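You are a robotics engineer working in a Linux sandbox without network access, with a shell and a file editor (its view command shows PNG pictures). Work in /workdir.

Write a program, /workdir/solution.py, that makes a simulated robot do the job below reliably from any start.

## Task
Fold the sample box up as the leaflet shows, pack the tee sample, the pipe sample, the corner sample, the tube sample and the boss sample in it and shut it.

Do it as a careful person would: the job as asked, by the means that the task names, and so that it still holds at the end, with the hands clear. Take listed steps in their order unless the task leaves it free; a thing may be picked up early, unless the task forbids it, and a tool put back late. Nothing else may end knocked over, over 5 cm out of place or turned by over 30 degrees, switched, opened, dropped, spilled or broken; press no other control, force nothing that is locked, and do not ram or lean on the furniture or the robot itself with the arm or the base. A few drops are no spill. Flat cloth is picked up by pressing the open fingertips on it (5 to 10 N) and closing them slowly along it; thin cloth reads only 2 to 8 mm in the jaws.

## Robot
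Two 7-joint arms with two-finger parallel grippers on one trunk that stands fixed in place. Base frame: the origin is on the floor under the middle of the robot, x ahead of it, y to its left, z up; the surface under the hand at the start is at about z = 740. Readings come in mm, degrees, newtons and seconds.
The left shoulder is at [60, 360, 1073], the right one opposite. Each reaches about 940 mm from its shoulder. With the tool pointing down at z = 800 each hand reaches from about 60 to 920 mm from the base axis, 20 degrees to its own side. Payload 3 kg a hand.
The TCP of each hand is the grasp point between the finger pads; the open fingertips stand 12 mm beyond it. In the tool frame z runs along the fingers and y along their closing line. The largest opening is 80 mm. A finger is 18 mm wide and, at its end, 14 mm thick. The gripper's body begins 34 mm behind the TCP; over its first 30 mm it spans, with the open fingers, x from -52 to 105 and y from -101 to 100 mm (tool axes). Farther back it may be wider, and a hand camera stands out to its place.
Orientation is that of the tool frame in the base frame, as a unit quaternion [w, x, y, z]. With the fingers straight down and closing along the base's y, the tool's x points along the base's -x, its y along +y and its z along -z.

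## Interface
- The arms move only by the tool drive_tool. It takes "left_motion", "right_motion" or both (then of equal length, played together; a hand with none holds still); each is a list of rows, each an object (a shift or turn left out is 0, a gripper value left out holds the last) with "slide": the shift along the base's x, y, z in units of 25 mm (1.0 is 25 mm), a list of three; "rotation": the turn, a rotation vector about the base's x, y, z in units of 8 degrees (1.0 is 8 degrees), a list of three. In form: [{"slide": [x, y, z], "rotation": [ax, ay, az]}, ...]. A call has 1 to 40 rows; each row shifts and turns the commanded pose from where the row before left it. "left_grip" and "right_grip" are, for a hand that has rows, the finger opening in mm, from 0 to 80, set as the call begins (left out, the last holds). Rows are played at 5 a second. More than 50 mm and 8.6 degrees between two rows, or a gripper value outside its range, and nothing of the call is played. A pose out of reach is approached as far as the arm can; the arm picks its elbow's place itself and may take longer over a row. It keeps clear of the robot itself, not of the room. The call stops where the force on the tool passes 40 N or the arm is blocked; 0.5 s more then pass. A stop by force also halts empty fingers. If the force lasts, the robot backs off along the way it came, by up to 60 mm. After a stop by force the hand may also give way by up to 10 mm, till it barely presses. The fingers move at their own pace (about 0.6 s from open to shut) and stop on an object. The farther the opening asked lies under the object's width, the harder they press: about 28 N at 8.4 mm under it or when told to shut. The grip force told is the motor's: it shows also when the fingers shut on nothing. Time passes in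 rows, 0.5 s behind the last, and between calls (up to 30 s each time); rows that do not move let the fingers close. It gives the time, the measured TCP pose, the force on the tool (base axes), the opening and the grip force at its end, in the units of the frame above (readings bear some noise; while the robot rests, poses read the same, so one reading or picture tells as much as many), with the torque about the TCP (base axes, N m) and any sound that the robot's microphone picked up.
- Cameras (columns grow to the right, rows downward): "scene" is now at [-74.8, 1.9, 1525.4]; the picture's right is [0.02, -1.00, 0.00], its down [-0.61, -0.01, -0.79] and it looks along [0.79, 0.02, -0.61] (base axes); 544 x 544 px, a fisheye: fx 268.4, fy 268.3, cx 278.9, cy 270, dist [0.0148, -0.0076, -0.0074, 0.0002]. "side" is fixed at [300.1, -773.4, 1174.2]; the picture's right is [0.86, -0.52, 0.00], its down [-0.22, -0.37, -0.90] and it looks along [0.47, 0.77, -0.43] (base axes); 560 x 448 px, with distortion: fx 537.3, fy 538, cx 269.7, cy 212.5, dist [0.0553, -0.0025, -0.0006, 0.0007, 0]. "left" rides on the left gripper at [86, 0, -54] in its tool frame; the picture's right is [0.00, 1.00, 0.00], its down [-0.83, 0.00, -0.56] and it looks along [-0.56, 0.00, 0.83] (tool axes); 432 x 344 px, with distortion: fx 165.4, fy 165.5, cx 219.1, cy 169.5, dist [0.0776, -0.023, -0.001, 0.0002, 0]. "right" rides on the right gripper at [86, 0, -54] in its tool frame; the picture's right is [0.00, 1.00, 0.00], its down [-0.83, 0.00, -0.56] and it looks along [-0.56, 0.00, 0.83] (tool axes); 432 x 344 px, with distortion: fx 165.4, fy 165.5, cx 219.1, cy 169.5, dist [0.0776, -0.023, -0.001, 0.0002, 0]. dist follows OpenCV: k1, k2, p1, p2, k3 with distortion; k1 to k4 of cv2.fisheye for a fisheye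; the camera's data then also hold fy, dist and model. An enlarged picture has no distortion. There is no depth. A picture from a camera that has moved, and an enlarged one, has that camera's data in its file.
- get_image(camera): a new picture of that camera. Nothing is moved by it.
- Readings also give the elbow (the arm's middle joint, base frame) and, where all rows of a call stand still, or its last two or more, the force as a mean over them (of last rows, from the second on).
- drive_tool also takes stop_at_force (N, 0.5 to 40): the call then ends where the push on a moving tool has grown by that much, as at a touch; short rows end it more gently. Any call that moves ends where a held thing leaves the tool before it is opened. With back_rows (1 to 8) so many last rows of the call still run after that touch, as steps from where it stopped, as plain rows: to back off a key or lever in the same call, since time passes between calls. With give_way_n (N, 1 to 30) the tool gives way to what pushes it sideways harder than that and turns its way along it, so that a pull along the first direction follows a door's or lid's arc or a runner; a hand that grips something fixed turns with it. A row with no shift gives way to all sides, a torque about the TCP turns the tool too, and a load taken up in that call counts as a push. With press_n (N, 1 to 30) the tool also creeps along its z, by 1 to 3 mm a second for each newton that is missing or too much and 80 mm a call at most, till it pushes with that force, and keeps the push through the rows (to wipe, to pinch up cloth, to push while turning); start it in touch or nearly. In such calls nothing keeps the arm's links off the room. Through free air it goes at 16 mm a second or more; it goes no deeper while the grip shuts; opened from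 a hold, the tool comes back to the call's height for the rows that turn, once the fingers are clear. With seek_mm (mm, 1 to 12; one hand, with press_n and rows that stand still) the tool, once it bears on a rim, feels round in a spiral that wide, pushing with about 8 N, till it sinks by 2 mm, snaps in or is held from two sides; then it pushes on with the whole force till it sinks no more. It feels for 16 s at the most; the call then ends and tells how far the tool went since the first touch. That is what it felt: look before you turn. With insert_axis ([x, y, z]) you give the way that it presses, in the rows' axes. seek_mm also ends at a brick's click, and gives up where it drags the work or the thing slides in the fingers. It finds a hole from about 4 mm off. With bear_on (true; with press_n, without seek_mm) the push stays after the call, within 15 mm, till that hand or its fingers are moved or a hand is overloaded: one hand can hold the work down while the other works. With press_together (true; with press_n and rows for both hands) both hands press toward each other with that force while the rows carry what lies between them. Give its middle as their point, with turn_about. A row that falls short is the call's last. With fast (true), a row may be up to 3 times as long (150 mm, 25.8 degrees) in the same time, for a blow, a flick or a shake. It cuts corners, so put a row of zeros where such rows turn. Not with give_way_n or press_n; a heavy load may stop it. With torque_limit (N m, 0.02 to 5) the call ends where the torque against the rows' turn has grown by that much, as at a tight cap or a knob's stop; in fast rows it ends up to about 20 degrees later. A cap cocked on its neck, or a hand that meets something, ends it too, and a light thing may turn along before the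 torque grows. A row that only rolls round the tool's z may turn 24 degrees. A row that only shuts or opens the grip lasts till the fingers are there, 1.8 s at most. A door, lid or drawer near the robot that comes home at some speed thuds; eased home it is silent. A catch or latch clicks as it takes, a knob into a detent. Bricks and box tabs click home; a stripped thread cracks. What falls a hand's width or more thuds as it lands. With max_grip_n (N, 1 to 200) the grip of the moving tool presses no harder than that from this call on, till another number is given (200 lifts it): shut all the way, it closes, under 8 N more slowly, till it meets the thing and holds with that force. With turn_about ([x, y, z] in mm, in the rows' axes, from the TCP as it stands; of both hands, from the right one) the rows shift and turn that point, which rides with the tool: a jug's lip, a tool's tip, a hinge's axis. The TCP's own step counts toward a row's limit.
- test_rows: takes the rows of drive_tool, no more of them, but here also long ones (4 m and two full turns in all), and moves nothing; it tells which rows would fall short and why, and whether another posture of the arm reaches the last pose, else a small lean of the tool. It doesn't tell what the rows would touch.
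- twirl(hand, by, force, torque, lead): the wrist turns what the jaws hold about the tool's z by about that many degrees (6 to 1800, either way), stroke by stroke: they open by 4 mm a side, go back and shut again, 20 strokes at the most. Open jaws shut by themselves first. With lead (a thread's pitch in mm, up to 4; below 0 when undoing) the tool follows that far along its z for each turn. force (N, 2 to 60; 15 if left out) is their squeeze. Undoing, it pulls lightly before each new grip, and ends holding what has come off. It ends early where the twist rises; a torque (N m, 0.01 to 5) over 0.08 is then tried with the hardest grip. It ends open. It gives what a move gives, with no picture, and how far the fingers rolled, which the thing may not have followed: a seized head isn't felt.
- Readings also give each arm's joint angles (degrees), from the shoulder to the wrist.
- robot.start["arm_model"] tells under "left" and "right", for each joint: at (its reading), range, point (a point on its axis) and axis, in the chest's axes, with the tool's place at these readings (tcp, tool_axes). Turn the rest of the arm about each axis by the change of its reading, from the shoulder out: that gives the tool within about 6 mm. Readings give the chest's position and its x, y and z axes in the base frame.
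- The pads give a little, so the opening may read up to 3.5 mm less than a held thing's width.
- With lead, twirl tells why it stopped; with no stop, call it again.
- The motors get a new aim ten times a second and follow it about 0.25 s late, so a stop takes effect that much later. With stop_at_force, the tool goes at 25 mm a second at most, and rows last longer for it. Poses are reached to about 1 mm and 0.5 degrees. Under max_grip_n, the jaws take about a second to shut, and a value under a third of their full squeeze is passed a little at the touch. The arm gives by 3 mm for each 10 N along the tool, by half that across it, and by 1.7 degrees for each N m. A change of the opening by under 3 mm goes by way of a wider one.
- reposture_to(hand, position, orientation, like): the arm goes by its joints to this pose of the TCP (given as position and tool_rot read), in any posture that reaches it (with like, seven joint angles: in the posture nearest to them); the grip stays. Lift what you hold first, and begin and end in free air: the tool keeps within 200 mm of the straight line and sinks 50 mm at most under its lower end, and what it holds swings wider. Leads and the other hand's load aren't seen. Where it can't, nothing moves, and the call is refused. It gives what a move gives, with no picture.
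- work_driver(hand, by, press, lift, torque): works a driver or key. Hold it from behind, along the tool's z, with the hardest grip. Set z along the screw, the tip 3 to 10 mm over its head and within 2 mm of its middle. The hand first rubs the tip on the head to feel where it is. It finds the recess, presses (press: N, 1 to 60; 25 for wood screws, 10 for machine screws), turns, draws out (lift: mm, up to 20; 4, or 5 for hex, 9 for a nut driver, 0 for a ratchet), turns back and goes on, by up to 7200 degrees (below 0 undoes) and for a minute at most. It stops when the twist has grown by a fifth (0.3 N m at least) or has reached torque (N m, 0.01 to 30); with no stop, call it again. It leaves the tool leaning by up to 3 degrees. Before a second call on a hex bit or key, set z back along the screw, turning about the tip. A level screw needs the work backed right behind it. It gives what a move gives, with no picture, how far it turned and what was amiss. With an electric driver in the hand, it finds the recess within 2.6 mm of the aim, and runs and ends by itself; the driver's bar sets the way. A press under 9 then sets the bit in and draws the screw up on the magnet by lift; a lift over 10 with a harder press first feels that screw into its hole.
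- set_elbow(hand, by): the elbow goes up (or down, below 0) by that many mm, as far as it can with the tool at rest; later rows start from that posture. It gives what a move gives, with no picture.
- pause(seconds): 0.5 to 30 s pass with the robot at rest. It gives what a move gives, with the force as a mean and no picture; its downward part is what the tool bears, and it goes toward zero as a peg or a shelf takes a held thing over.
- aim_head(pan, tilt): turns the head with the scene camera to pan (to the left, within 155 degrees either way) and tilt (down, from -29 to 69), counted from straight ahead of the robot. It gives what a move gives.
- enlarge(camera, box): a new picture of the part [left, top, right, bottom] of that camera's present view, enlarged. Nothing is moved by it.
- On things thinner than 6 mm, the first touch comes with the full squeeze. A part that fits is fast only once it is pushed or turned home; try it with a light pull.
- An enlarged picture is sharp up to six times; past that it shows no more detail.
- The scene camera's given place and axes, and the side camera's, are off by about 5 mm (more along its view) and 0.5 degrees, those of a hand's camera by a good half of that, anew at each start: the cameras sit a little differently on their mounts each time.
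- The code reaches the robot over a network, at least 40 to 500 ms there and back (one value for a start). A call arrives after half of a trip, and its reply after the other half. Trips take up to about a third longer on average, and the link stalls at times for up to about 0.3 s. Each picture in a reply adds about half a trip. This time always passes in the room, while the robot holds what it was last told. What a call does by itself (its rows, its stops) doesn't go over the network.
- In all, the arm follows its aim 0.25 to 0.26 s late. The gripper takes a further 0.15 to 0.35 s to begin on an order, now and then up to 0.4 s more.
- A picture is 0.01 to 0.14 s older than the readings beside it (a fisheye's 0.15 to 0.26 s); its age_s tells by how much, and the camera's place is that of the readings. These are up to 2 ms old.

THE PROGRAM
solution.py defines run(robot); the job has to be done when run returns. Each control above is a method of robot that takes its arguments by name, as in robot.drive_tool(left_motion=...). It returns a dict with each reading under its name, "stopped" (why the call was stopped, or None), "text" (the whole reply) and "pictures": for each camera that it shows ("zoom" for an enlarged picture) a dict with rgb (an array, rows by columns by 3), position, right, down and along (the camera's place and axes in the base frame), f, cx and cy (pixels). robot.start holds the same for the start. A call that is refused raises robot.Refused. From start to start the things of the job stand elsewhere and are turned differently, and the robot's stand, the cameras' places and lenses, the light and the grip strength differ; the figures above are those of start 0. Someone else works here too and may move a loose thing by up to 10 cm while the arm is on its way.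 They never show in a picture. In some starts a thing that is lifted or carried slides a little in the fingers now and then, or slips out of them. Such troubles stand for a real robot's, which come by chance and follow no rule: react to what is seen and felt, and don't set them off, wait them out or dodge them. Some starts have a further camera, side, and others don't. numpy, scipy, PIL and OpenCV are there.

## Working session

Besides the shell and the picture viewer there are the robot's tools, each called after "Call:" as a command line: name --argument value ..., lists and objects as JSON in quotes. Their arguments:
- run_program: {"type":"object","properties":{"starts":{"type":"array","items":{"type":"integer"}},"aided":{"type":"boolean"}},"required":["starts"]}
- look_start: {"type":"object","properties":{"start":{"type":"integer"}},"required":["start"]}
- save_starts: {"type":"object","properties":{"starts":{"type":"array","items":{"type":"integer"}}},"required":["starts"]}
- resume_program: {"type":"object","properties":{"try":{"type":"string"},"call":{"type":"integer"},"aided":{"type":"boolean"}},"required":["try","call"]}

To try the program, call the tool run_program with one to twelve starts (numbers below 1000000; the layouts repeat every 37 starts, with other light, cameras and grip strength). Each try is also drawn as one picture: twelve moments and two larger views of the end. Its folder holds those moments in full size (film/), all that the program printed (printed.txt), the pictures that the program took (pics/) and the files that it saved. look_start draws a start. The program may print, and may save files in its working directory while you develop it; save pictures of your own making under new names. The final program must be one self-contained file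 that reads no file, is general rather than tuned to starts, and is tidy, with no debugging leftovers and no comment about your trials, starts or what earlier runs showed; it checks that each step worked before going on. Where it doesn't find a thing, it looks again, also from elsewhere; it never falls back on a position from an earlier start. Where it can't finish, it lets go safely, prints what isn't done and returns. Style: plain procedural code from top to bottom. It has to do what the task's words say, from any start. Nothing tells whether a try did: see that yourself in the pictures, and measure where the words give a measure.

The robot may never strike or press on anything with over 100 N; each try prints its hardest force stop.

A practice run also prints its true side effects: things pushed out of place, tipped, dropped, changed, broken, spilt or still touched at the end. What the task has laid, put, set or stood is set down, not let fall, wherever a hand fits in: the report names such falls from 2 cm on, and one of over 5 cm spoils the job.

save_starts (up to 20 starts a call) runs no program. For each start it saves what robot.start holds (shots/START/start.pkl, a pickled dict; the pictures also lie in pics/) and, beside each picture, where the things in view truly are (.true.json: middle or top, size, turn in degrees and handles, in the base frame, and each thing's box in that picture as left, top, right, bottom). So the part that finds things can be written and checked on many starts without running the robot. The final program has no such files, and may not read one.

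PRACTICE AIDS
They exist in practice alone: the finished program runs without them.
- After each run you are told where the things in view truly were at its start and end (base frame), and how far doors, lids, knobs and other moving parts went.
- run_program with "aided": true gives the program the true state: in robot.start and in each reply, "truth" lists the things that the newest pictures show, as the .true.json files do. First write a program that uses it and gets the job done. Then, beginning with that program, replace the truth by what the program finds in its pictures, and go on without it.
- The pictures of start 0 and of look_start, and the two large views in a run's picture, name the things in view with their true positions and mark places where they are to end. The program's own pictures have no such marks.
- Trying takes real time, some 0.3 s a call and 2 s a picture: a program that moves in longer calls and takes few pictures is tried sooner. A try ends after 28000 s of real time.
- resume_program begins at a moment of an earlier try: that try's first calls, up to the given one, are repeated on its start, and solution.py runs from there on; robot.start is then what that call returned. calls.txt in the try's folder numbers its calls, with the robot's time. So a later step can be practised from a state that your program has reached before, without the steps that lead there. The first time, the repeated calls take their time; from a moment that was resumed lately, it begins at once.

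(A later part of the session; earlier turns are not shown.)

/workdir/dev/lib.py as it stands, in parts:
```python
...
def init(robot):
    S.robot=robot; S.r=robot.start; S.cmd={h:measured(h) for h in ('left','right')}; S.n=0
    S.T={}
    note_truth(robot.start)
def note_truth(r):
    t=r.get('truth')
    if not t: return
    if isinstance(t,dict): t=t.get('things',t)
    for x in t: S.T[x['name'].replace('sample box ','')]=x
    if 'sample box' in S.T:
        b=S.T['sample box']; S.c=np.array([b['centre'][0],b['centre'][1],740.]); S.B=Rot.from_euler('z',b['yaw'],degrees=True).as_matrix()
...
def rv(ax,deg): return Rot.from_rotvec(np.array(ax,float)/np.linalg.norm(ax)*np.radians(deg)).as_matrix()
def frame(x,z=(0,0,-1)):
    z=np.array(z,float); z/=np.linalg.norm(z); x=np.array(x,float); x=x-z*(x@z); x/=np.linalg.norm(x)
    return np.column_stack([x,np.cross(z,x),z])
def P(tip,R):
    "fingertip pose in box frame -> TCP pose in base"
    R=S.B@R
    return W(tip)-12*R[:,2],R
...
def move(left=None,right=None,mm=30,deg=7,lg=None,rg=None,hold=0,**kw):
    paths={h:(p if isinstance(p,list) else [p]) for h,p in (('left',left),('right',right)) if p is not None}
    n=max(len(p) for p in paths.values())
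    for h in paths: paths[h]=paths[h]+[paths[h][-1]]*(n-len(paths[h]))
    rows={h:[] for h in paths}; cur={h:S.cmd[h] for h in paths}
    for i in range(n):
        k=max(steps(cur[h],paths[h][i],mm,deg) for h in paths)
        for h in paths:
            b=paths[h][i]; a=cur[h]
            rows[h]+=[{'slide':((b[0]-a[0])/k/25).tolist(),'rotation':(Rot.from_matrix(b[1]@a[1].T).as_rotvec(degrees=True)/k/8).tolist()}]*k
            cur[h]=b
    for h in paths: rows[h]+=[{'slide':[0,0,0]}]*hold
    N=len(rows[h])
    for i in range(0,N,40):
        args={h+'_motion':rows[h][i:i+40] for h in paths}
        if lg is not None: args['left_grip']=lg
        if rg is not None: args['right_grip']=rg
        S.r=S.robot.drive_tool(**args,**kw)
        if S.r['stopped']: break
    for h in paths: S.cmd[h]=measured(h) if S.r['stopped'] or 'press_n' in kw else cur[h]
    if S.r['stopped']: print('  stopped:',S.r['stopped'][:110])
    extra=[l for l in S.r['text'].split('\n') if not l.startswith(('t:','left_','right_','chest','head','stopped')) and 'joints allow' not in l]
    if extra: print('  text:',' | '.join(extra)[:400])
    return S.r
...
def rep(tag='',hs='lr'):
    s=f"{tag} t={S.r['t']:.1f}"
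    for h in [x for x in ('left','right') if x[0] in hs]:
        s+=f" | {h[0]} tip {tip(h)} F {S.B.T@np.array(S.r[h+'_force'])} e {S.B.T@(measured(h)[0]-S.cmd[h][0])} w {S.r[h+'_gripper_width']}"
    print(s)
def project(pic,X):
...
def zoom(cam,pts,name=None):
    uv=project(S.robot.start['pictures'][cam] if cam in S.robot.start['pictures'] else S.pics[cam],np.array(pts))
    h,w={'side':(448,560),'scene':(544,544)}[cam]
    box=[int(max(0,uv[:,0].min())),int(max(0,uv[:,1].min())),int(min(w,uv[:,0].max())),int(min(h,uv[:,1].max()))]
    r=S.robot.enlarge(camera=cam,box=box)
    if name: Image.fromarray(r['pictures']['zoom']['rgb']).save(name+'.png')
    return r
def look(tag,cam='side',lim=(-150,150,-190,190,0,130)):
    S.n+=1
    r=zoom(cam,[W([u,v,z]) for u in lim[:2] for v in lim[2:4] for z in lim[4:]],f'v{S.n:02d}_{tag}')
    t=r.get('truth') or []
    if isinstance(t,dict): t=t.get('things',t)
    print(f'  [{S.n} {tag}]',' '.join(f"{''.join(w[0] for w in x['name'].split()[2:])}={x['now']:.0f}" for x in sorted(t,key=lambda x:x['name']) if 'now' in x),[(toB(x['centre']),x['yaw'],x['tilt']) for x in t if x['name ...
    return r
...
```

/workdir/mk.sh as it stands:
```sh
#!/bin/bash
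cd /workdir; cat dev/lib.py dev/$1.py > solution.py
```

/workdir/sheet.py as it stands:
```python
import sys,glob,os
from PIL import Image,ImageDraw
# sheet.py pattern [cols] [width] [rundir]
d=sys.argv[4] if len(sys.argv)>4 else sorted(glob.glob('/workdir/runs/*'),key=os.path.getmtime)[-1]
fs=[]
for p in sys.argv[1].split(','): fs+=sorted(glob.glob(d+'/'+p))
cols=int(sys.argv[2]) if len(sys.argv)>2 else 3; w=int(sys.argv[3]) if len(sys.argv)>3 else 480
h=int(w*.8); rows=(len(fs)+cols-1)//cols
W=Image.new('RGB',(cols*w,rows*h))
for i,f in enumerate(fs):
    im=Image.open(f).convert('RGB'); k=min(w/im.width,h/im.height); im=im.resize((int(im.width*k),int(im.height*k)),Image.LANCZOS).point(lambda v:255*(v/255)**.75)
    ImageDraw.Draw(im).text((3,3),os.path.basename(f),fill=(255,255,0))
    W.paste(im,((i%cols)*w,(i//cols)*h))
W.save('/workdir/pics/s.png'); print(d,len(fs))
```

View /workdir/pics/s.png

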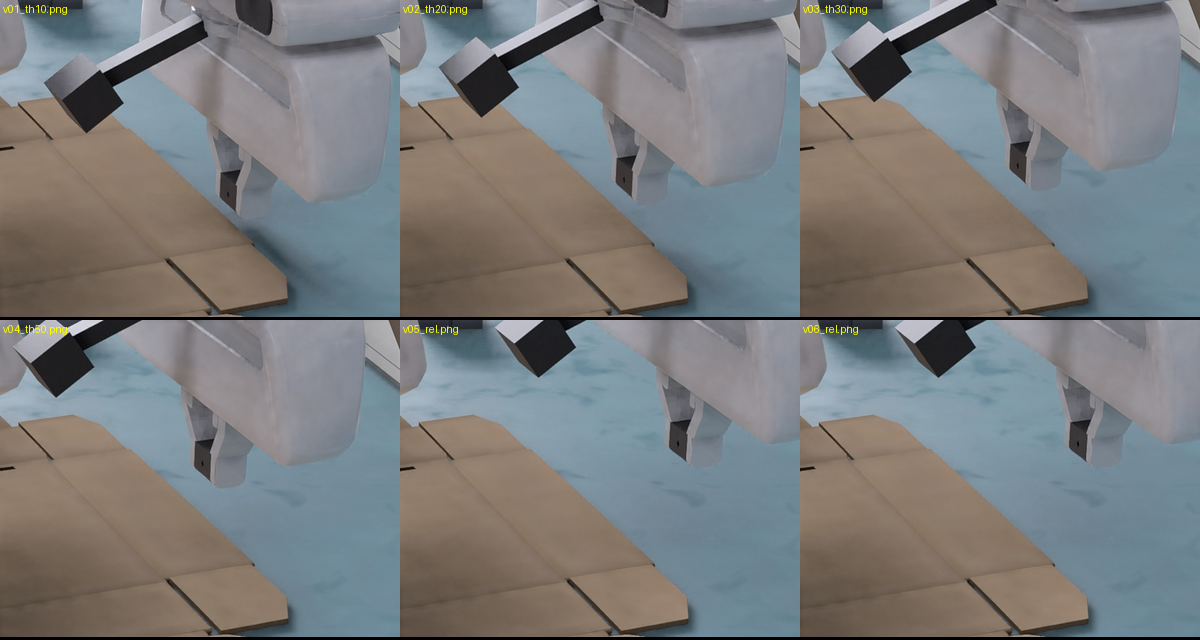

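```bash
cd /workdir; sed -i "s/'head','stopped')/'head','stopped','stops so')/" dev/lib.py
cat > dev/e2.py <<'E'
def run(robot):
    init(robot)
    RL=frame([0,-1,0],[0,.5,-.866])
    RR=frame([1,0,0])
    move(left=P([30,-60,60],RL),right=P([-156,50,60],RR),lg=0,rg=0)
    move(left=P([30,-60,12],RL),right=P([-156,50,4],RR),hold=1)
    move(left=P([30,-60,6],RL),right=P([-156,50,0],RR),mm=1)
    move(left=P([30,-60,-1],RL),mm=2,hold=2); rep('down')
    for u in (-152,-150,-149,-148):
        move(right=P([u,50,0],RR),mm=1,hold=3); rep(f'u{u}')
    L=51.5
    for th in (3,6,10,15,20,30,40,50):
        t=np.radians(th)
        move(right=P([-148+L*(1-np.cos(t)),50,L*np.sin(t)],RR),mm=1,hold=3); rep(f'th{th}','r')
        if th in (6,20,50): look(f'th{th}',lim=(-170,-80,-100,140,0,70))
    move(right=P([-175,50,45],RR),hold=3); look('rel',lim=(-170,-80,-100,140,0,70))
E
./mk.sh e2
```

```text
(no output)
```

Call:
run_program --starts '[12]' --aided true

```text
start 12: the program ran to its end; ended at 45 s after 21 calls; force stops 0; side effects: sample box is still touched; picture: runs/008_start12/film.png
truly, at the start (base frame, mm): sample box middle [548.0, -118.0, 741.0], turned -177.0 degrees; tee sample middle [617.0, 182.0, 755.0], turned -72.0 degrees; sample box inside top [548.0, -119.0, 743.0], turned -177.0 degrees; pipe sample middle [503.0, 157.0, 755.0], turned 164.0 degrees; corner sample middle [608.0, 102.0, 755.0], turned 145.0 degrees; tube sample middle [712.0, 199.0, 755.0], turned 164.0 degrees; boss sample middle [488.0, 276.0, 754.0], turned -97.0 degrees; sample box front wall middle [542.0, -11.0, 741.0], turned to -0.0 degrees (shut 90.0, open 0.0); sample box back wall middle [554.0, -225.0, 741.0], turned to -0.0 degrees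 (shut 90.0, open 0.0); sample box right side middle [431.0, -125.0, 741.0], turned to 0.0 degrees (shut 90.0, open 0.0); sample box left side middle [665.0, -111.0, 741.0], turned to 0.0 degrees (shut 90.0, open 0.0); sample box wall top middle [540.0, 18.0, 741.0], turned to -0.0 degrees (shut 90.0, open 0.0); sample box right front ear middle [425.0, -17.0, 741.0], turned to -0.0 degrees (shut 90.0, open 0.0); sample box left front ear middle [659.0, -4.0, 741.0], turned to -0.0 degrees (shut 90.0, open 0.0); sample box inner wall middle [538.0, 47.0, 741.0], turned to -0.0 degrees (shut 90.0, open 0.0); sample box right back ear middle [438.0, -231.0, 741.0], turned to 0.0 degrees (shut 90.0, open 0.0)
truly, at the end (base frame, mm): sample box middle [546.0, -119.0, 741.0], turned -178.0 degrees; tee sample middle [617.0, 182.0, 755.0], turned -72.0 degrees; sample box inside top [547.0, -121.0, 743.0], turned -178.0 degrees; pipe sample middle [503.0, 157.0, 755.0], turned 164.0 degrees; corner sample middle [608.0, 102.0, 755.0], turned 145.0 degrees; tube sample middle [712.0, 199.0, 755.0], turned 164.0 degrees; boss sample middle [488.0, 276.0, 754.0], turned -97.0 degrees; sample box front wall middle [543.0, -12.0, 741.0], turned to 0.0 degrees (shut 90.0, open 0.0); sample box wall top middle [542.0, 17.0, 742.0], turned to -0.0 degrees (shut 90.0, open 0.0); sample box left side middle [664.0, -115.0, 741.0], turned to 0.0 degrees (shut 90.0, open 0.0); sample box right front ear middle [426.0, -16.0, 742.0], turned to 0.0 degrees (shut 90.0, open 0.0); sample box left back ear middle [667.0, -221.0, 742.0], turned to -0.0 degrees (shut 90.0, open 0.0); sample box inner wall middle [541.0, 46.0, 742.0], turned to -0.0 degrees (shut 90.0, open 0.0); sample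 box right side middle [429.0, -123.0, 741.0], turned to 0.0 degrees (shut 90.0, open 0.0); sample box left front ear middle [660.0, -7.0, 741.0], turned to 0.0 degrees (shut 90.0, open 0.0); sample box back wall middle [550.0, -226.0, 741.0], turned to 0.0 degrees (shut 90.0, open 0.0)
truly, parts that move: sample box front wall turns from 90 (shut) to 0 (open) degrees: -0 at the start, -0 to -0 on the way, 0 at the end; sample box back wall turns from 90 (shut) to 0 (open) degrees: -0 at the start, -0 to -0 on the way, 0 at the end; sample box right side turns from 90 (shut) to 0 (open) degrees: 0 at the start, 0 to 0 on the way, 0 at the end; sample box left side turns from 90 (shut) to 0 (open) degrees: 0 at the start, 0 to 7.3 on the way, 0 at the end; sample box wall top turns from 90 (shut) to 0 (open) degrees: -0 at the start, -0 to -0 on the way, -0 at the end; sample box right front ear turns from 90 (shut) to 0 (open) degrees: -0 at the start, -0 to -0 on the way, 0 at the end; sample box left front ear turns from 90 (shut) to 0 (open) degrees: -0 at the start, -0 to -0 on the way, 0 at the end; sample box inner wall turns from 90 (shut) to 0 (open) degrees: -0 at the start, -0 to -0 on the way, -0 at the end
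```

```bash
cd /workdir; d=$(ls -dt runs/* | head -1); cat $d/log.txt; python3 sheet.py 'v*.png' 4 350
```

```text
down t=9.7 | l tip [ 29.3 -59.3   7.3] F [ 5.1 -0.5 20. ] e [-0.7  0.7  8.3] w 0.1 | r tip [-156.4   49.3    0.3] F [-0.4 -1.1  1.3] e [-0.3 -0.8  0.3] w 0.2
u-152 t=12.0 | l tip [ 29.2 -59.3   7.3] F [ 3.7 -0.5 18.8] e [-0.8  0.7  8.3] w 0.1 | r tip [-152.2   49.1    0.3] F [-0.7  2.3  2. ] e [-0.1 -0.9  0.3] w 0.2
u-150 t=14.0 | l tip [ 29.2 -59.3   7.3] F [ 4.6 -0.6 20.6] e [-0.8  0.7  8.3] w 0.1 | r tip [-151.8   49.     0.8] F [-3.3 -0.1 -0.7] e [-1.7 -1.   0.8] w 0.2
u-149 t=15.8 | l tip [ 29.2 -59.2   7.3] F [ 4.1 -1.2 19.9] e [-0.8  0.8  8.3] w 0.1 | r tip [-151.6   49.3    0.9] F [-6.   1.5 -0.2] e [-2.5 -0.7  0.9] w 0.2
u-148 t=17.6 | l tip [ 29.4 -59.1   7.3] F [ 5.  -0.4 20.2] e [-0.7  0.9  8.3] w 0.1 | r tip [-150.5   50.2    1.1] F [-7.5  1.5 -0.8] e [-2.5  0.2  1.1] w 0.2
th3 t=19.7 | r tip [-149.7   51.     3. ] F [-7.2  3.8  0.1] e [-1.7  1.   0.3] w 0.2
th6 t=22.0 | r tip [-149.6   50.1    6.2] F [-6.7  2.2 -0.1] e [-1.8  0.1  0.8] w 0.2
  [1 th6] bw=-0 fw=0 iw=-0 lbe=-0 lfe=0 ls=6 rfe=0 rs=0 wt=-0 [(array([ 1. , -0.1,  1. ]), -177.0, 0)]
th10 t=25.3 | r tip [-148.5   49.8    9. ] F [-7.   1.6 -0.9] e [-1.2 -0.2  0.1] w 0.2
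th15 t=27.9 | r tip [-144.7   49.4   13.7] F [-0.4  0.3 -0.2] e [ 1.5 -0.6  0.4] w 0.2
th20 t=30.5 | r tip [-143.9   49.7   18.6] F [-0.4  0.2  0. ] e [ 1.  -0.3  1. ] w 0.2
  [2 th20] bw=0 fw=0 iw=-0 lbe=-0 lfe=0 ls=0 rfe=0 rs=0 wt=-0 [(array([2. , 0.9, 1. ]), -178.0, 0)]
th30 t=34.8 | r tip [-140.4   49.5   26.9] F [-0.1  0.7 -1. ] e [ 0.7 -0.5  1.1] w 0.2
th40 t=38.2 | r tip [-133.8   49.6   33.6] F [1.2 0.4 0. ] e [ 2.2 -0.4  0.5] w 0.2
th50 t=41.6 | r tip [-128.5   49.1   40.2] F [-0.1  0.4  0.2] e [ 1.1 -0.9  0.7] w 0.2
  [3 th50] bw=0 fw=0 iw=-0 lbe=-0 lfe=0 ls=0 rfe=0 rs=0 wt=-0 [(array([2. , 0.9, 1. ]), -178.0, 0)]
  [4 rel] bw=0 fw=0 iw=-0 lbe=-0 lfe=0 ls=0 rfe=0 rs=0 wt=-0 [(array([2. , 0.9, 1. ]), -178.0, 0)]
/workdir/runs/008_start12 4
```

View /workdir/pics/s.png

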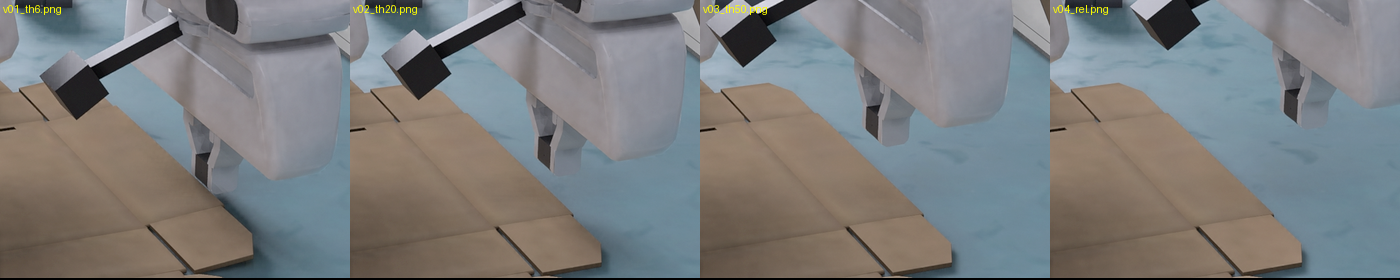

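```bash
cd /workdir; cat > dev/e2.py <<'E'
def run(robot):
    init(robot)
    RL=frame([0,-1,0],[0,.5,-.866])
    move(left=P([30,-60,60],RL),right=P([-170,0,60],frame([1,0,0])),lg=0,rg=0)
    move(left=P([30,-60,12],RL),hold=1)
    move(left=P([30,-60,6],RL),mm=1)
    move(left=P([30,-60,-3],RL),mm=2,hold=2); rep('down')
    L=51.5
    for name,R0,off,tilt,push in (('x',frame([1,0,0]),9,0,4),('x',frame([1,0,0]),9,-6,4),('y',frame([0,1,0]),14,0,4),('y',frame([0,1,0]),14,-5,4),('y',frame([0,1,0]),14,2,4)):
        R=rv([0,-1,0],tilt)@R0   # tilt>0: top leans outward
        e=rv([0,-1,0],tilt)@np.array([off,0,0])
        z0=max(0,2*e[2])
        def Q(u,z): return P(np.array([u,20,z])-e,R)
        r=look('pre',lim=(-170,-80,-100,140,0,70)); note_truth(r)
        move(right=[Q(-150,30),Q(-147,z0+3)],hold=1)
        move(right=[Q(-147,z0),Q(-143+push,z0)],mm=1,hold=2); rep(f'{name} {tilt} push')
        move(right=[Q(-143+push+L*(1-np.cos(t)),z0+L*np.sin(t)) for t in np.radians(np.arange(3,22,3))],mm=4,hold=2); rep('lift','r')
        look(f'{name}{tilt}',lim=(-170,-80,-100,140,0,70))
        move(right=Q(-160,30))
E
./mk.sh e2
```

```text
(no output)
```

Call:
run_program --starts '[12]' --aided true

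```text
start 12: the program ran to its end; ended at 69 s after 34 calls; force stops 0; side effects: sample box is still touched; picture: runs/009_start12/film.png
truly, at the start (base frame, mm): sample box middle [548.0, -118.0, 741.0], turned -177.0 degrees; tee sample middle [617.0, 182.0, 755.0], turned -72.0 degrees; sample box inside top [548.0, -119.0, 743.0], turned -177.0 degrees; pipe sample middle [503.0, 157.0, 755.0], turned 164.0 degrees; corner sample middle [608.0, 102.0, 755.0], turned 145.0 degrees; tube sample middle [712.0, 199.0, 755.0], turned 164.0 degrees; boss sample middle [488.0, 276.0, 754.0], turned -97.0 degrees; sample box front wall middle [542.0, -11.0, 741.0], turned to -0.0 degrees (shut 90.0, open 0.0); sample box back wall middle [554.0, -225.0, 741.0], turned to -0.0 degrees (shut 90.0, open 0.0); sample box right side middle [431.0, -125.0, 741.0], turned to 0.0 degrees (shut 90.0, open 0.0); sample box left side middle [665.0, -111.0, 741.0], turned to 0.0 degrees (shut 90.0, open 0.0); sample box wall top middle [540.0, 18.0, 741.0], turned to -0.0 degrees (shut 90.0, open 0.0); sample box right front ear middle [425.0, -17.0, 741.0], turned to -0.0 degrees (shut 90.0, open 0.0); sample box left front ear middle [659.0, -4.0, 741.0], turned to -0.0 degrees (shut 90.0, open 0.0); sample box inner wall middle [538.0, 47.0, 741.0], turned to -0.0 degrees (shut 90.0, open 0.0); sample box right back ear middle [438.0, -231.0, 741.0], turned to 0.0 degrees (shut 90.0, open 0.0)
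truly, at the end (base frame, mm): sample box middle [545.0, -120.0, 741.0], turned -179.0 degrees; tee sample middle [617.0, 182.0, 755.0], turned -72.0 degrees; sample box inside top [545.0, -122.0, 743.0], turned -179.0 degrees; pipe sample middle [503.0, 157.0, 755.0], turned 164.0 degrees; corner sample middle [608.0, 102.0, 755.0], turned 145.0 degrees; tube sample middle [712.0, 199.0, 755.0], turned 164.0 degrees; boss sample middle [488.0, 276.0, 754.0], turned -97.0 degrees; sample box front wall middle [543.0, -13.0, 742.0], turned to 0.1 degrees (shut 90.0, open 0.0); sample box left side middle [662.0, -118.0, 748.0], turned to 13.6 degrees (shut 90.0, open 0.0); sample box wall top middle [543.0, 16.0, 742.0], turned to -0.0 degrees (shut 90.0, open 0.0); sample box right front ear middle [426.0, -15.0, 742.0], turned to 0.1 degrees (shut 90.0, open 0.0); sample box inner wall middle [542.0, 44.0, 742.0], turned to -0.0 degrees (shut 90.0, open 0.0); sample box left back ear middle [664.0, -225.0, 748.0], turned to -0.0 degrees (shut 90.0, open 0.0); sample box right side middle [428.0, -122.0, 742.0], turned to 0.0 degrees (shut 90.0, open 0.0); sample box left front ear middle [660.0, -10.0, 748.0], turned to 0.0 degrees (shut 90.0, open 0.0); sample box back wall middle [547.0, -227.0, 741.0], turned to 0.0 degrees (shut 90.0, open 0.0)
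truly, parts that move: sample box front wall turns from 90 (shut) to 0 (open) degrees: -0 at the start, -0 to 0.1 on the way, 0.1 at the end; sample box back wall turns from 90 (shut) to 0 (open) degrees: -0 at the start, -0 to -0 on the way, 0 at the end; sample box right side turns from 90 (shut) to 0 (open) degrees: 0 at the start, 0 to 0 on the way, 0 at the end; sample box left side turns from 90 (shut) to 0 (open) degrees: 0 at the start, 0 to 31.3 on the way, 13.6 at the end; sample box wall top turns from 90 (shut) to 0 (open) degrees: -0 at the start, -0 to -0 on the way, -0 at the end; sample box right front ear turns from 90 (shut) to 0 (open) degrees: -0 at the start, -0 to 0.1 on the way, 0.1 at the end; sample box left front ear turns from 90 (shut) to 0 (open) degrees: -0 at the start, -0 to -0 on the way, 0 at the end; sample box inner wall turns from 90 (shut) to 0 (open) degrees: -0 at the start, -0 to -0 on the way, -0 at the end
```

```bash
cd /workdir; d=$(ls -dt runs/* | head -1); cat $d/log.txt; python3 sheet.py 'v*_[xy]*.png' 3 400
```

```text
down t=10.0 | l tip [ 29.1 -59.2   7.3] F [ 5.1 -1.2 22.8] e [-0.9  0.8 10.3] w 0.1 | r tip [-168.6   -0.4   59.6] F [-0.1  0.8 -0.3] e [ 1.4 -0.4 -0.4] w 0.2
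  [1 pre] bw=0 fw=0 iw=-0 lbe=-0 lfe=0 ls=0 rfe=0 rs=0 wt=-0 [(array([0., 0., 1.]), -177.0, 0)]
x 0 push t=16.4 | l tip [ 29.1 -58.9   7.3] F [ 5.6 -0.7 22.5] e [-0.9  1.1 10.3] w 0.1 | r tip [-150.9   21.3    1. ] F [-9.3  1.1  0.7] e [-2.8  1.3  1. ] w 0.2
lift t=19.4 | r tip [-143.2   20.3   19. ] F [-0.9  0.7  0.3] e [1.3 0.3 0.5] w 0.2
  [2 x0] bw=0 fw=0 iw=-0 lbe=-0 lfe=0 ls=3 rfe=0 rs=0 wt=-0 [(array([1.1, 0.9, 1. ]), -178.0, 0)]
  [3 pre] bw=0 fw=0 iw=-0 lbe=-0 lfe=0 ls=3 rfe=0 rs=0 wt=-0 [(array([1.1, 0.9, 1. ]), -178.0, 0)]
x -6 push t=27.5 | l tip [ 29.4 -59.3   7.3] F [ 4.8 -0.5 23. ] e [-0.6  1.2 10.3] w 0.1 | r tip [-150.9   20.9    3.5] F [-10.1   0.5   0.3] e [-2.9  0.9  2.5] w 0.2
lift t=30.3 | r tip [-146.8   20.5   19.8] F [-7.2  1.5 -0.5] e [-2.2  0.6  0.4] w 0.2
  [4 x-6] bw=-0 fw=0 iw=-0 lbe=-0 lfe=0 ls=22 rfe=0 rs=0 wt=-0 [(array([ 1., -0.,  1.]), -178.0, 0)]
  [5 pre] bw=-0 fw=0 iw=-0 lbe=-0 lfe=0 ls=6 rfe=0 rs=0 wt=-0 [(array([ 1., -0.,  1.]), -178.0, 0)]
y 0 push t=40.9 | l tip [ 28.4 -59.1   7.3] F [ 5.1 -0.5 23. ] e [-0.6  1.3 10.3] w 0.1 | r tip [-153.7   18.8    1.6] F [-8.1  0.9  1. ] e [-0.6 -1.2  1.6] w 0.2
lift t=43.6 | r tip [-148.7   20.2   18.9] F [-5.7  1.7 -2. ] e [0.9 0.2 0.4] w 0.2
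  [6 y0] bw=-0 fw=0 iw=-0 lbe=-0 lfe=0 ls=27 rfe=0 rs=0 wt=-0 [(array([0., 1., 1.]), -178.0, 0)]
  [7 pre] bw=0 fw=0 iw=-0 lbe=-0 lfe=0 ls=10 rfe=0 rs=0 wt=-0 [(array([0., 1., 1.]), -178.0, 0)]
y -5 push t=52.1 | l tip [ 28.3 -59.9   7.3] F [ 4.4 -0.7 22.4] e [-0.7  1.5 10.3] w 0.1 | r tip [-153.9   18.7    2.6] F [-6.1  0.7  0.2] e [-0.9 -1.3  1.4] w 0.2
lift t=54.9 | r tip [-148.7   19.5   18.2] F [-4.2 -0.9 -2. ] e [ 0.8 -0.4 -1.4] w 0.2
  [8 y-5] bw=-0 fw=0 iw=-0 lbe=-0 lfe=0 ls=30 rfe=0 rs=0 wt=-0 [(array([ 1., -0.,  1.]), -179.0, 0)]
  [9 pre] bw=0 fw=0 iw=-0 lbe=-0 lfe=0 ls=12 rfe=0 rs=0 wt=-0 [(array([ 1., -0.,  1.]), -179.0, 0)]
y 2 push t=63.4 | l tip [ 28.3 -59.2   7.3] F [ 4.1  1.1 23.1] e [-0.7  1.7 10.3] w 0.1 | r tip [-153.4   19.     2.3] F [-6.9  1.   1.4] e [-0.3 -1.   1.8] w 0.2
lift t=66.1 | r tip [-148.3   19.    16.7] F [-3.5  1.3 -2.4] e [ 1.3 -1.  -2.2] w 0.2
  [10 y2] bw=-0 fw=0 iw=-0 lbe=-0 lfe=0 ls=31 rfe=0 rs=0 wt=-0 [(array([0., 0., 2.]), -179.0, 0)]
/workdir/runs/009_start12 5
```

View /workdir/pics/s.png

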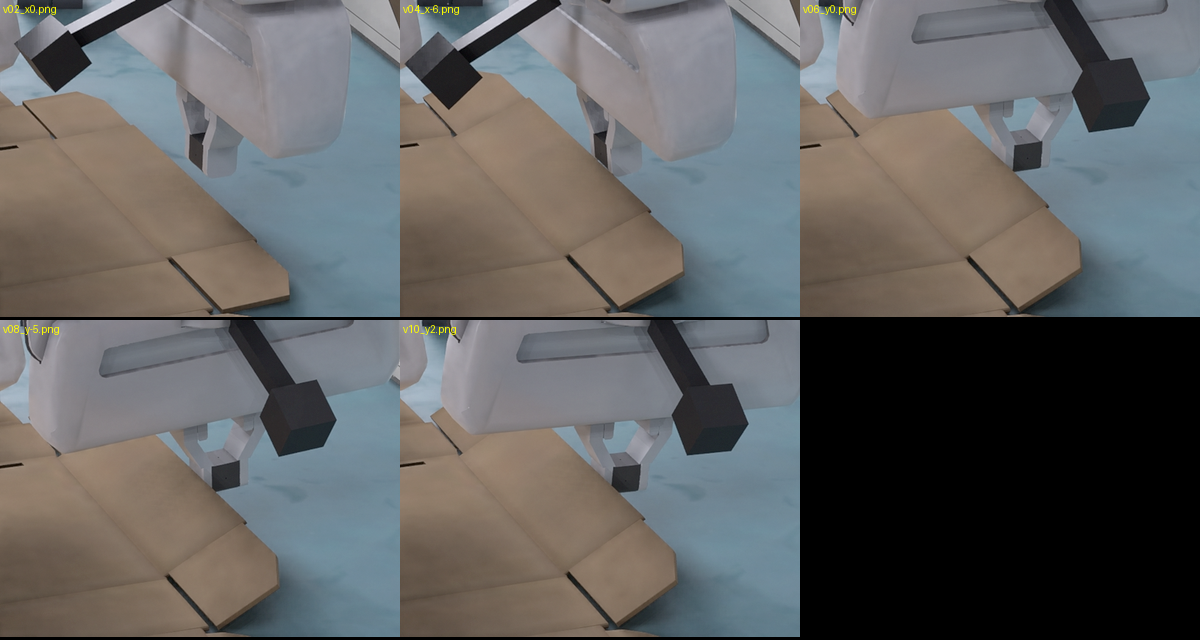

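```bash
cd /workdir
cat > t3.py <<'E'
import sys,json,glob; sys.path.insert(0,'dev')
import pickle,numpy as np,cv2
from PIL import Image
from lib import project
k=1/4.
xs=np.arange(1150,250,-1/k); ys=np.arange(550,-750,-1/k)
Y,X=np.meshgrid(ys,xs)
Pp=np.stack([X,Y,np.full_like(X,742)],-1).reshape(-1,3)
ims=[]
for s in range(37):
    d=pickle.load(open(f'shots/{s}/start.pkl','rb')); p=d['pictures']['scene']
    uv=project(p,Pp).reshape(X.shape+(2,)).astype(np.float32)
    im=cv2.remap(p['rgb'],uv[...,0],uv[...,1],cv2.INTER_CUBIC).copy()
    for sy,c in ((360,(255,0,0)),(-360,(0,255,0))):
        cv2.circle(im,(int((550-sy)*k),int((1150-60)*k)),int(780*k),c,1)
    cv2.putText(im,str(s),(3,14),0,.5,(255,255,0))
    ims.append(im)
ims+=[ims[0]*0]*3
Image.fromarray(np.vstack([np.hstack(ims[i*5:i*5+5]) for i in range(8)])).save('pics/s.png')
E
python3 t3.py
```

```text
(no output)
```

View /workdir/pics/s.png

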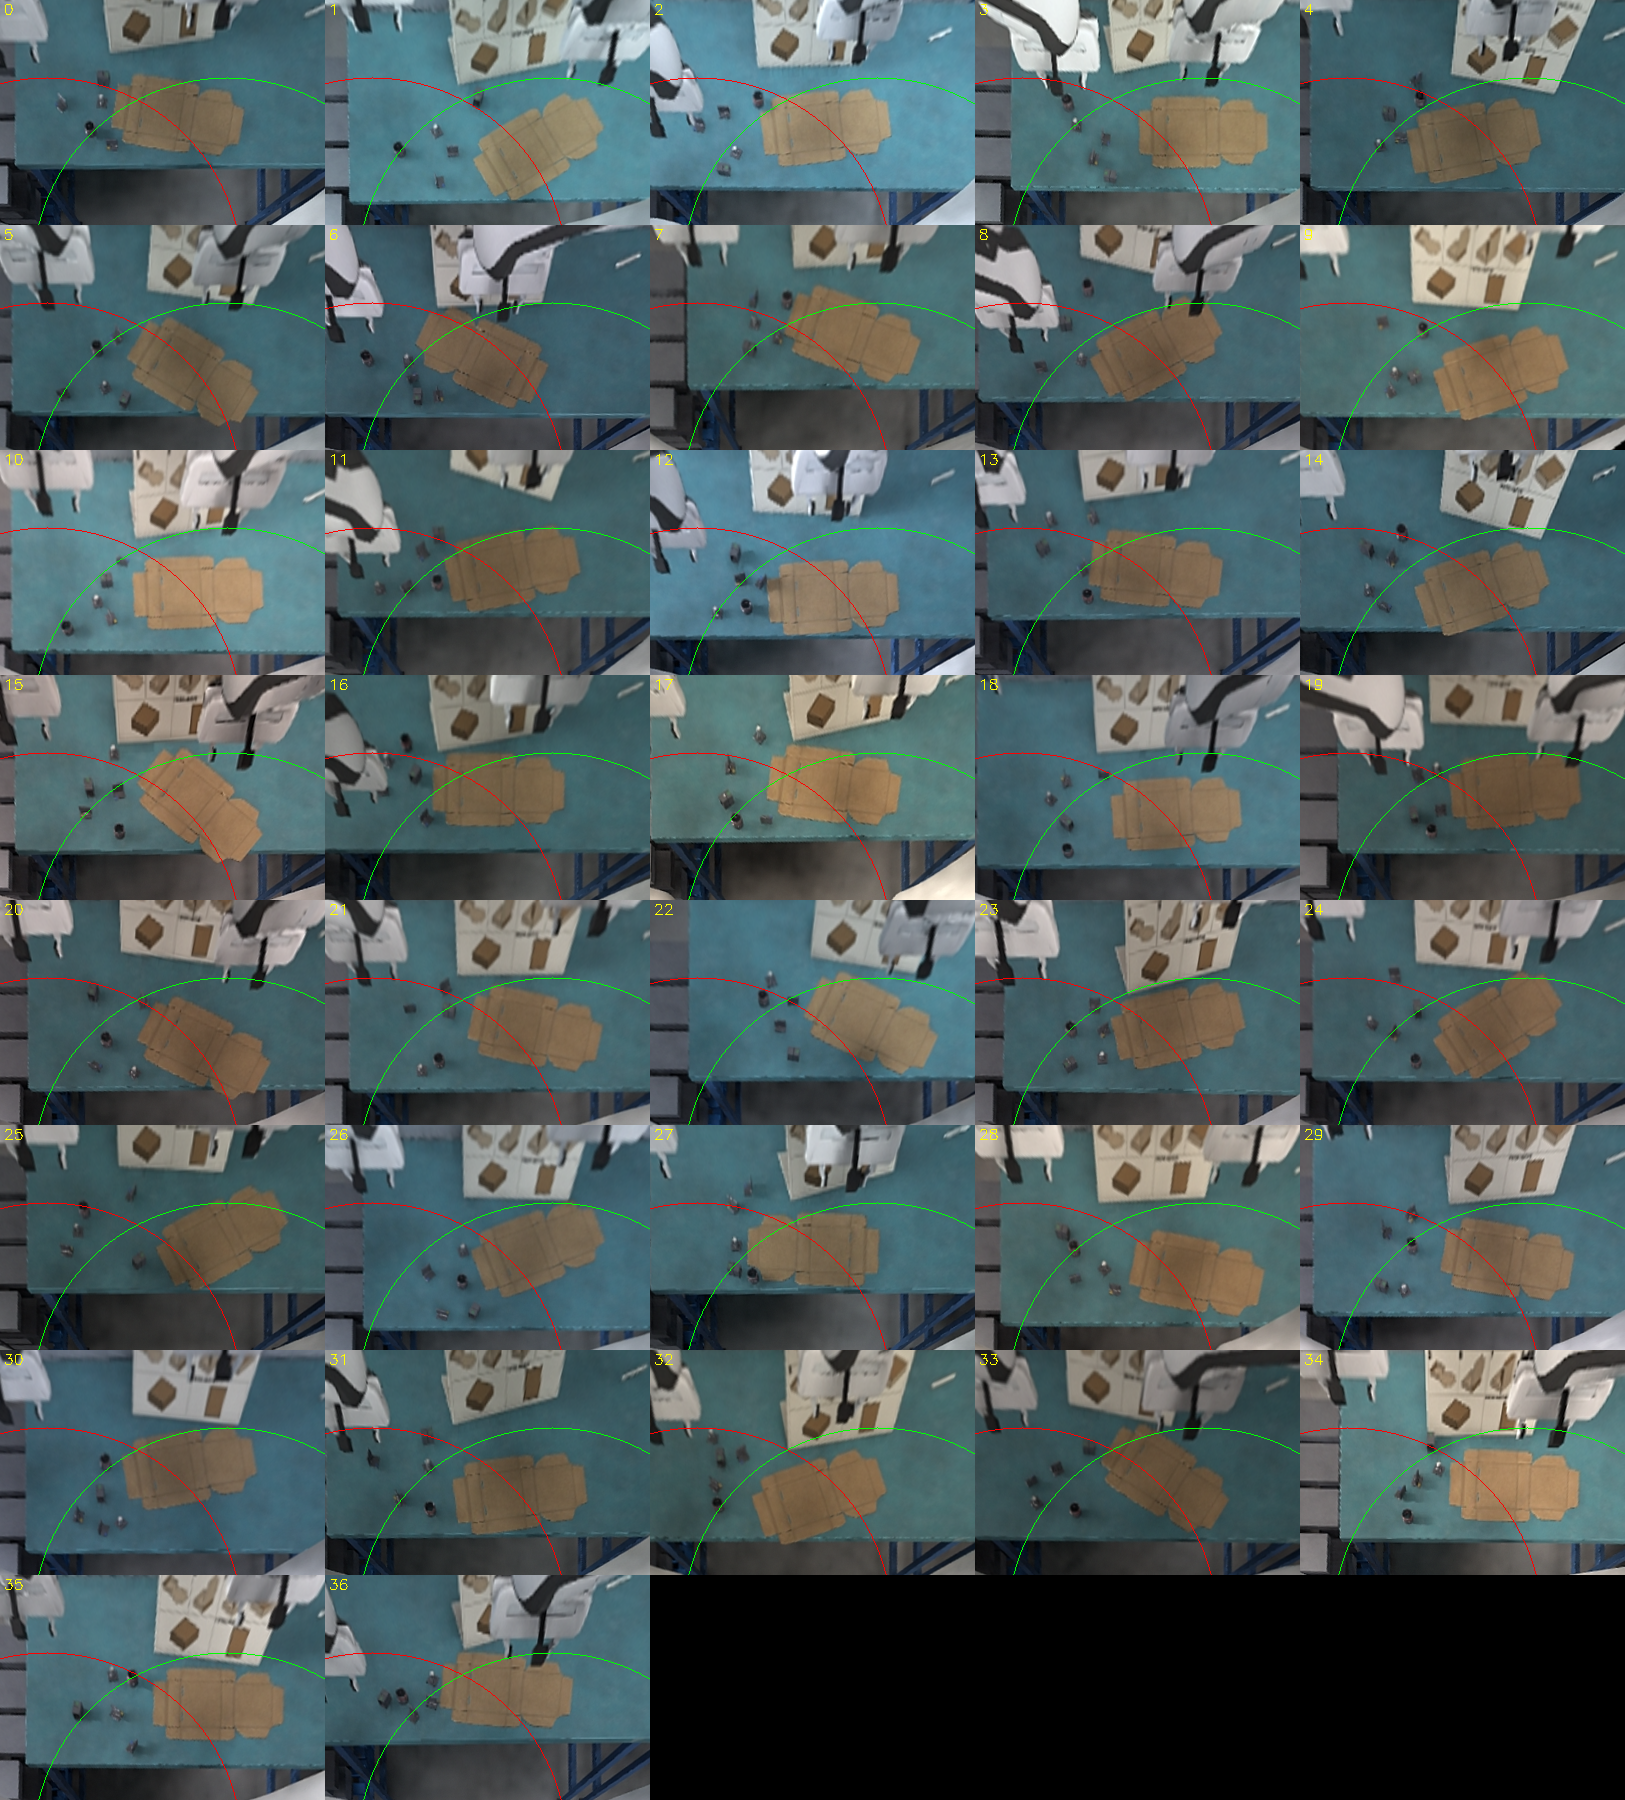

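```bash
cd /workdir; cat > dev/e3.py <<'E'
def run(robot):
    init(robot)
    RL=frame([0,-1,0],[0,.5,-.866])
    R=frame([0,1,0])
    move(left=P([55,-60,60],RL),right=P([-170,30,60],R),lg=0,rg=0)
    move(left=P([55,-60,12],RL),hold=1)
    move(left=P([55,-60,6],RL),mm=1)
    move(left=P([55,-60,-4],RL),mm=2,hold=2); rep('down')
    L=51.5; lim=(-170,-30,-140,140,0,70)
    def Q(u,z): return P([u-12.5,30,z],R)
    move(right=[Q(-150,30),Q(-147,3)],hold=1)
    move(right=[Q(-147,0),Q(-139.5,0)],mm=1,hold=2); rep('push')
    move(right=[Q(-139.5+L*(1-np.cos(t)),L*np.sin(t)) for t in np.radians(np.arange(4,45,4))],mm=5,hold=2); rep('lift','r')
    look('45',lim=lim)
    move(right=Q(-150,30)); look('rel',lim=lim)
    move(right=[Q(-150,10),Q(-137,10)])
    a0=25
    for a in (70,90,105,120):
        pts=[]
        for t in np.radians(np.arange(a0,a+1,5)):
            pts.append(Q(-91.5-1.5*np.sin(t)-(L if t<np.pi/2 else 40)*np.cos(t),1.5+min(L*np.sin(t)-12,40*np.sin(t))))
        move(right=pts,mm=8,hold=3); rep(f'a{a}','r'); look(f'a{a}',lim=lim)
        a0=a-35
        t=np.radians(a0); move(right=Q(-93-L*np.cos(t),1.5+L*np.sin(t)-12),mm=8); look(f'rel{a}',lim=lim)
    robot.pause(seconds=20); look('wait',lim=lim)
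    # back ear
    R=frame([0,1,0])
    def E(a): 
        t=np.radians(a); d=np.array([np.sin(t),np.cos(t),0]); n=np.array([-np.cos(t),np.sin(t),0])
        return P(np.array([-91.5,78.2,20])+42*d+13*n,R)
    move(right=[P([-125,30,40],R),P([-125,120,20],R)])
    a0=0
    for a in (60,90,115,130):
        move(right=[E(x) for x in range(a0,a+1,5)],mm=8,hold=3); rep(f'e{a}','r'); look(f'e{a}',lim=lim)
        a0=a-40
        move(right=[E(x) for x in range(a,a0-1,-5)],mm=8); look(f'rel{a}',lim=lim)
E
./mk.sh e3
```

```text
(no output)
```

Call:
run_program --starts '[12]' --aided true

```text
start 12: the program ran to its end; ended at 115 s after 46 calls; force stops 1, the hardest at 41 N; side effects: none; picture: runs/010_start12/film.png
truly, at the start (base frame, mm): sample box middle [548.0, -118.0, 741.0], turned -177.0 degrees; tee sample middle [617.0, 182.0, 755.0], turned -72.0 degrees; sample box inside top [548.0, -119.0, 743.0], turned -177.0 degrees; pipe sample middle [503.0, 157.0, 755.0], turned 164.0 degrees; corner sample middle [608.0, 102.0, 755.0], turned 145.0 degrees; tube sample middle [712.0, 199.0, 755.0], turned 164.0 degrees; boss sample middle [488.0, 276.0, 754.0], turned -97.0 degrees; sample box front wall middle [542.0, -11.0, 741.0], turned to -0.0 degrees (shut 90.0, open 0.0); sample box back wall middle [554.0, -225.0, 741.0], turned to -0.0 degrees (shut 90.0, open 0.0); sample box right side middle [431.0, -125.0, 741.0], turned to 0.0 degrees (shut 90.0, open 0.0); sample box left side middle [665.0, -111.0, 741.0], turned to 0.0 degrees (shut 90.0, open 0.0); sample box wall top middle [540.0, 18.0, 741.0], turned to -0.0 degrees (shut 90.0, open 0.0); sample box right front ear middle [425.0, -17.0, 741.0], turned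 to -0.0 degrees (shut 90.0, open 0.0); sample box left front ear middle [659.0, -4.0, 741.0], turned to -0.0 degrees (shut 90.0, open 0.0); sample box inner wall middle [538.0, 47.0, 741.0], turned to -0.0 degrees (shut 90.0, open 0.0); sample box right back ear middle [438.0, -231.0, 741.0], turned to 0.0 degrees (shut 90.0, open 0.0)
truly, at the end (base frame, mm): sample box middle [472.0, -85.0, 741.0], turned 177.0 degrees; tee sample middle [617.0, 182.0, 755.0], turned -72.0 degrees; sample box inside top [472.0, -87.0, 743.0], turned 177.0 degrees; pipe sample middle [503.0, 157.0, 755.0], turned 164.0 degrees; corner sample middle [608.0, 102.0, 755.0], turned 145.0 degrees; tube sample middle [712.0, 199.0, 755.0], turned 164.0 degrees; boss sample middle [488.0, 276.0, 754.0], turned -97.0 degrees; sample box left back ear middle [563.0, -195.0, 767.0], turned to 14.0 degrees (shut 90.0, open 0.0); sample box front wall middle [476.0, 22.0, 742.0], turned to 0.2 degrees (shut 90.0, open 0.0); sample box left side middle [574.0, -90.0, 765.0], turned to 63.8 degrees (shut 90.0, open 0.0); sample box wall top middle [478.0, 51.0, 742.0], turned to 1.1 degrees (shut 90.0, open 0.0); sample box left lid wing middle [569.0, -302.0, 742.0], turned to 0.1 degrees (shut 90.0, open 0.0); sample box left front ear middle [580.0, 18.0, 764.0], turned to -1.3 degrees (shut 90.0, open 0.0); sample box inner wall middle [479.0, 79.0, 742.0], turned to -0.0 degrees (shut 90.0, open 0.0); sample box right side middle [355.0, -80.0, 742.0], turned to 0.1 degrees (shut 90.0, open 0.0); sample box back wall middle [467.0, -192.0, 741.0], turned to 0.0 degrees (shut 90.0, open 0.0)
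truly, parts that move: sample box front wall turns from 90 (shut) to 0 (open) degrees: -0 at the start, -0 to 2.1 on the way, 0.2 at the end; sample box back wall turns from 90 (shut) to 0 (open) degrees: -0 at the start, -8.6 to -0 on the way, 0 at the end; sample box right side turns from 90 (shut) to 0 (open) degrees: 0 at the start, 0 to 0.1 on the way, 0.1 at the end; sample box left side turns from 90 (shut) to 0 (open) degrees: 0 at the start, 0 to 117.8 on the way, 63.8 at the end; sample box wall top turns from 90 (shut) to 0 (open) degrees: -0 at the start, -0 to 1.2 on the way, 1.1 at the end; sample box right front ear turns from 90 (shut) to 0 (open) degrees: -0 at the start, -0 to 2.1 on the way, 1 at the end; sample box left front ear turns from 90 (shut) to 0 (open) degrees: -0 at the start, -1.3 to -0 on the way, -1.3 at the end; sample box inner wall turns from 90 (shut) to 0 (open) degrees: -0 at the start, -0 to -0 on the way, -0 at the end
```

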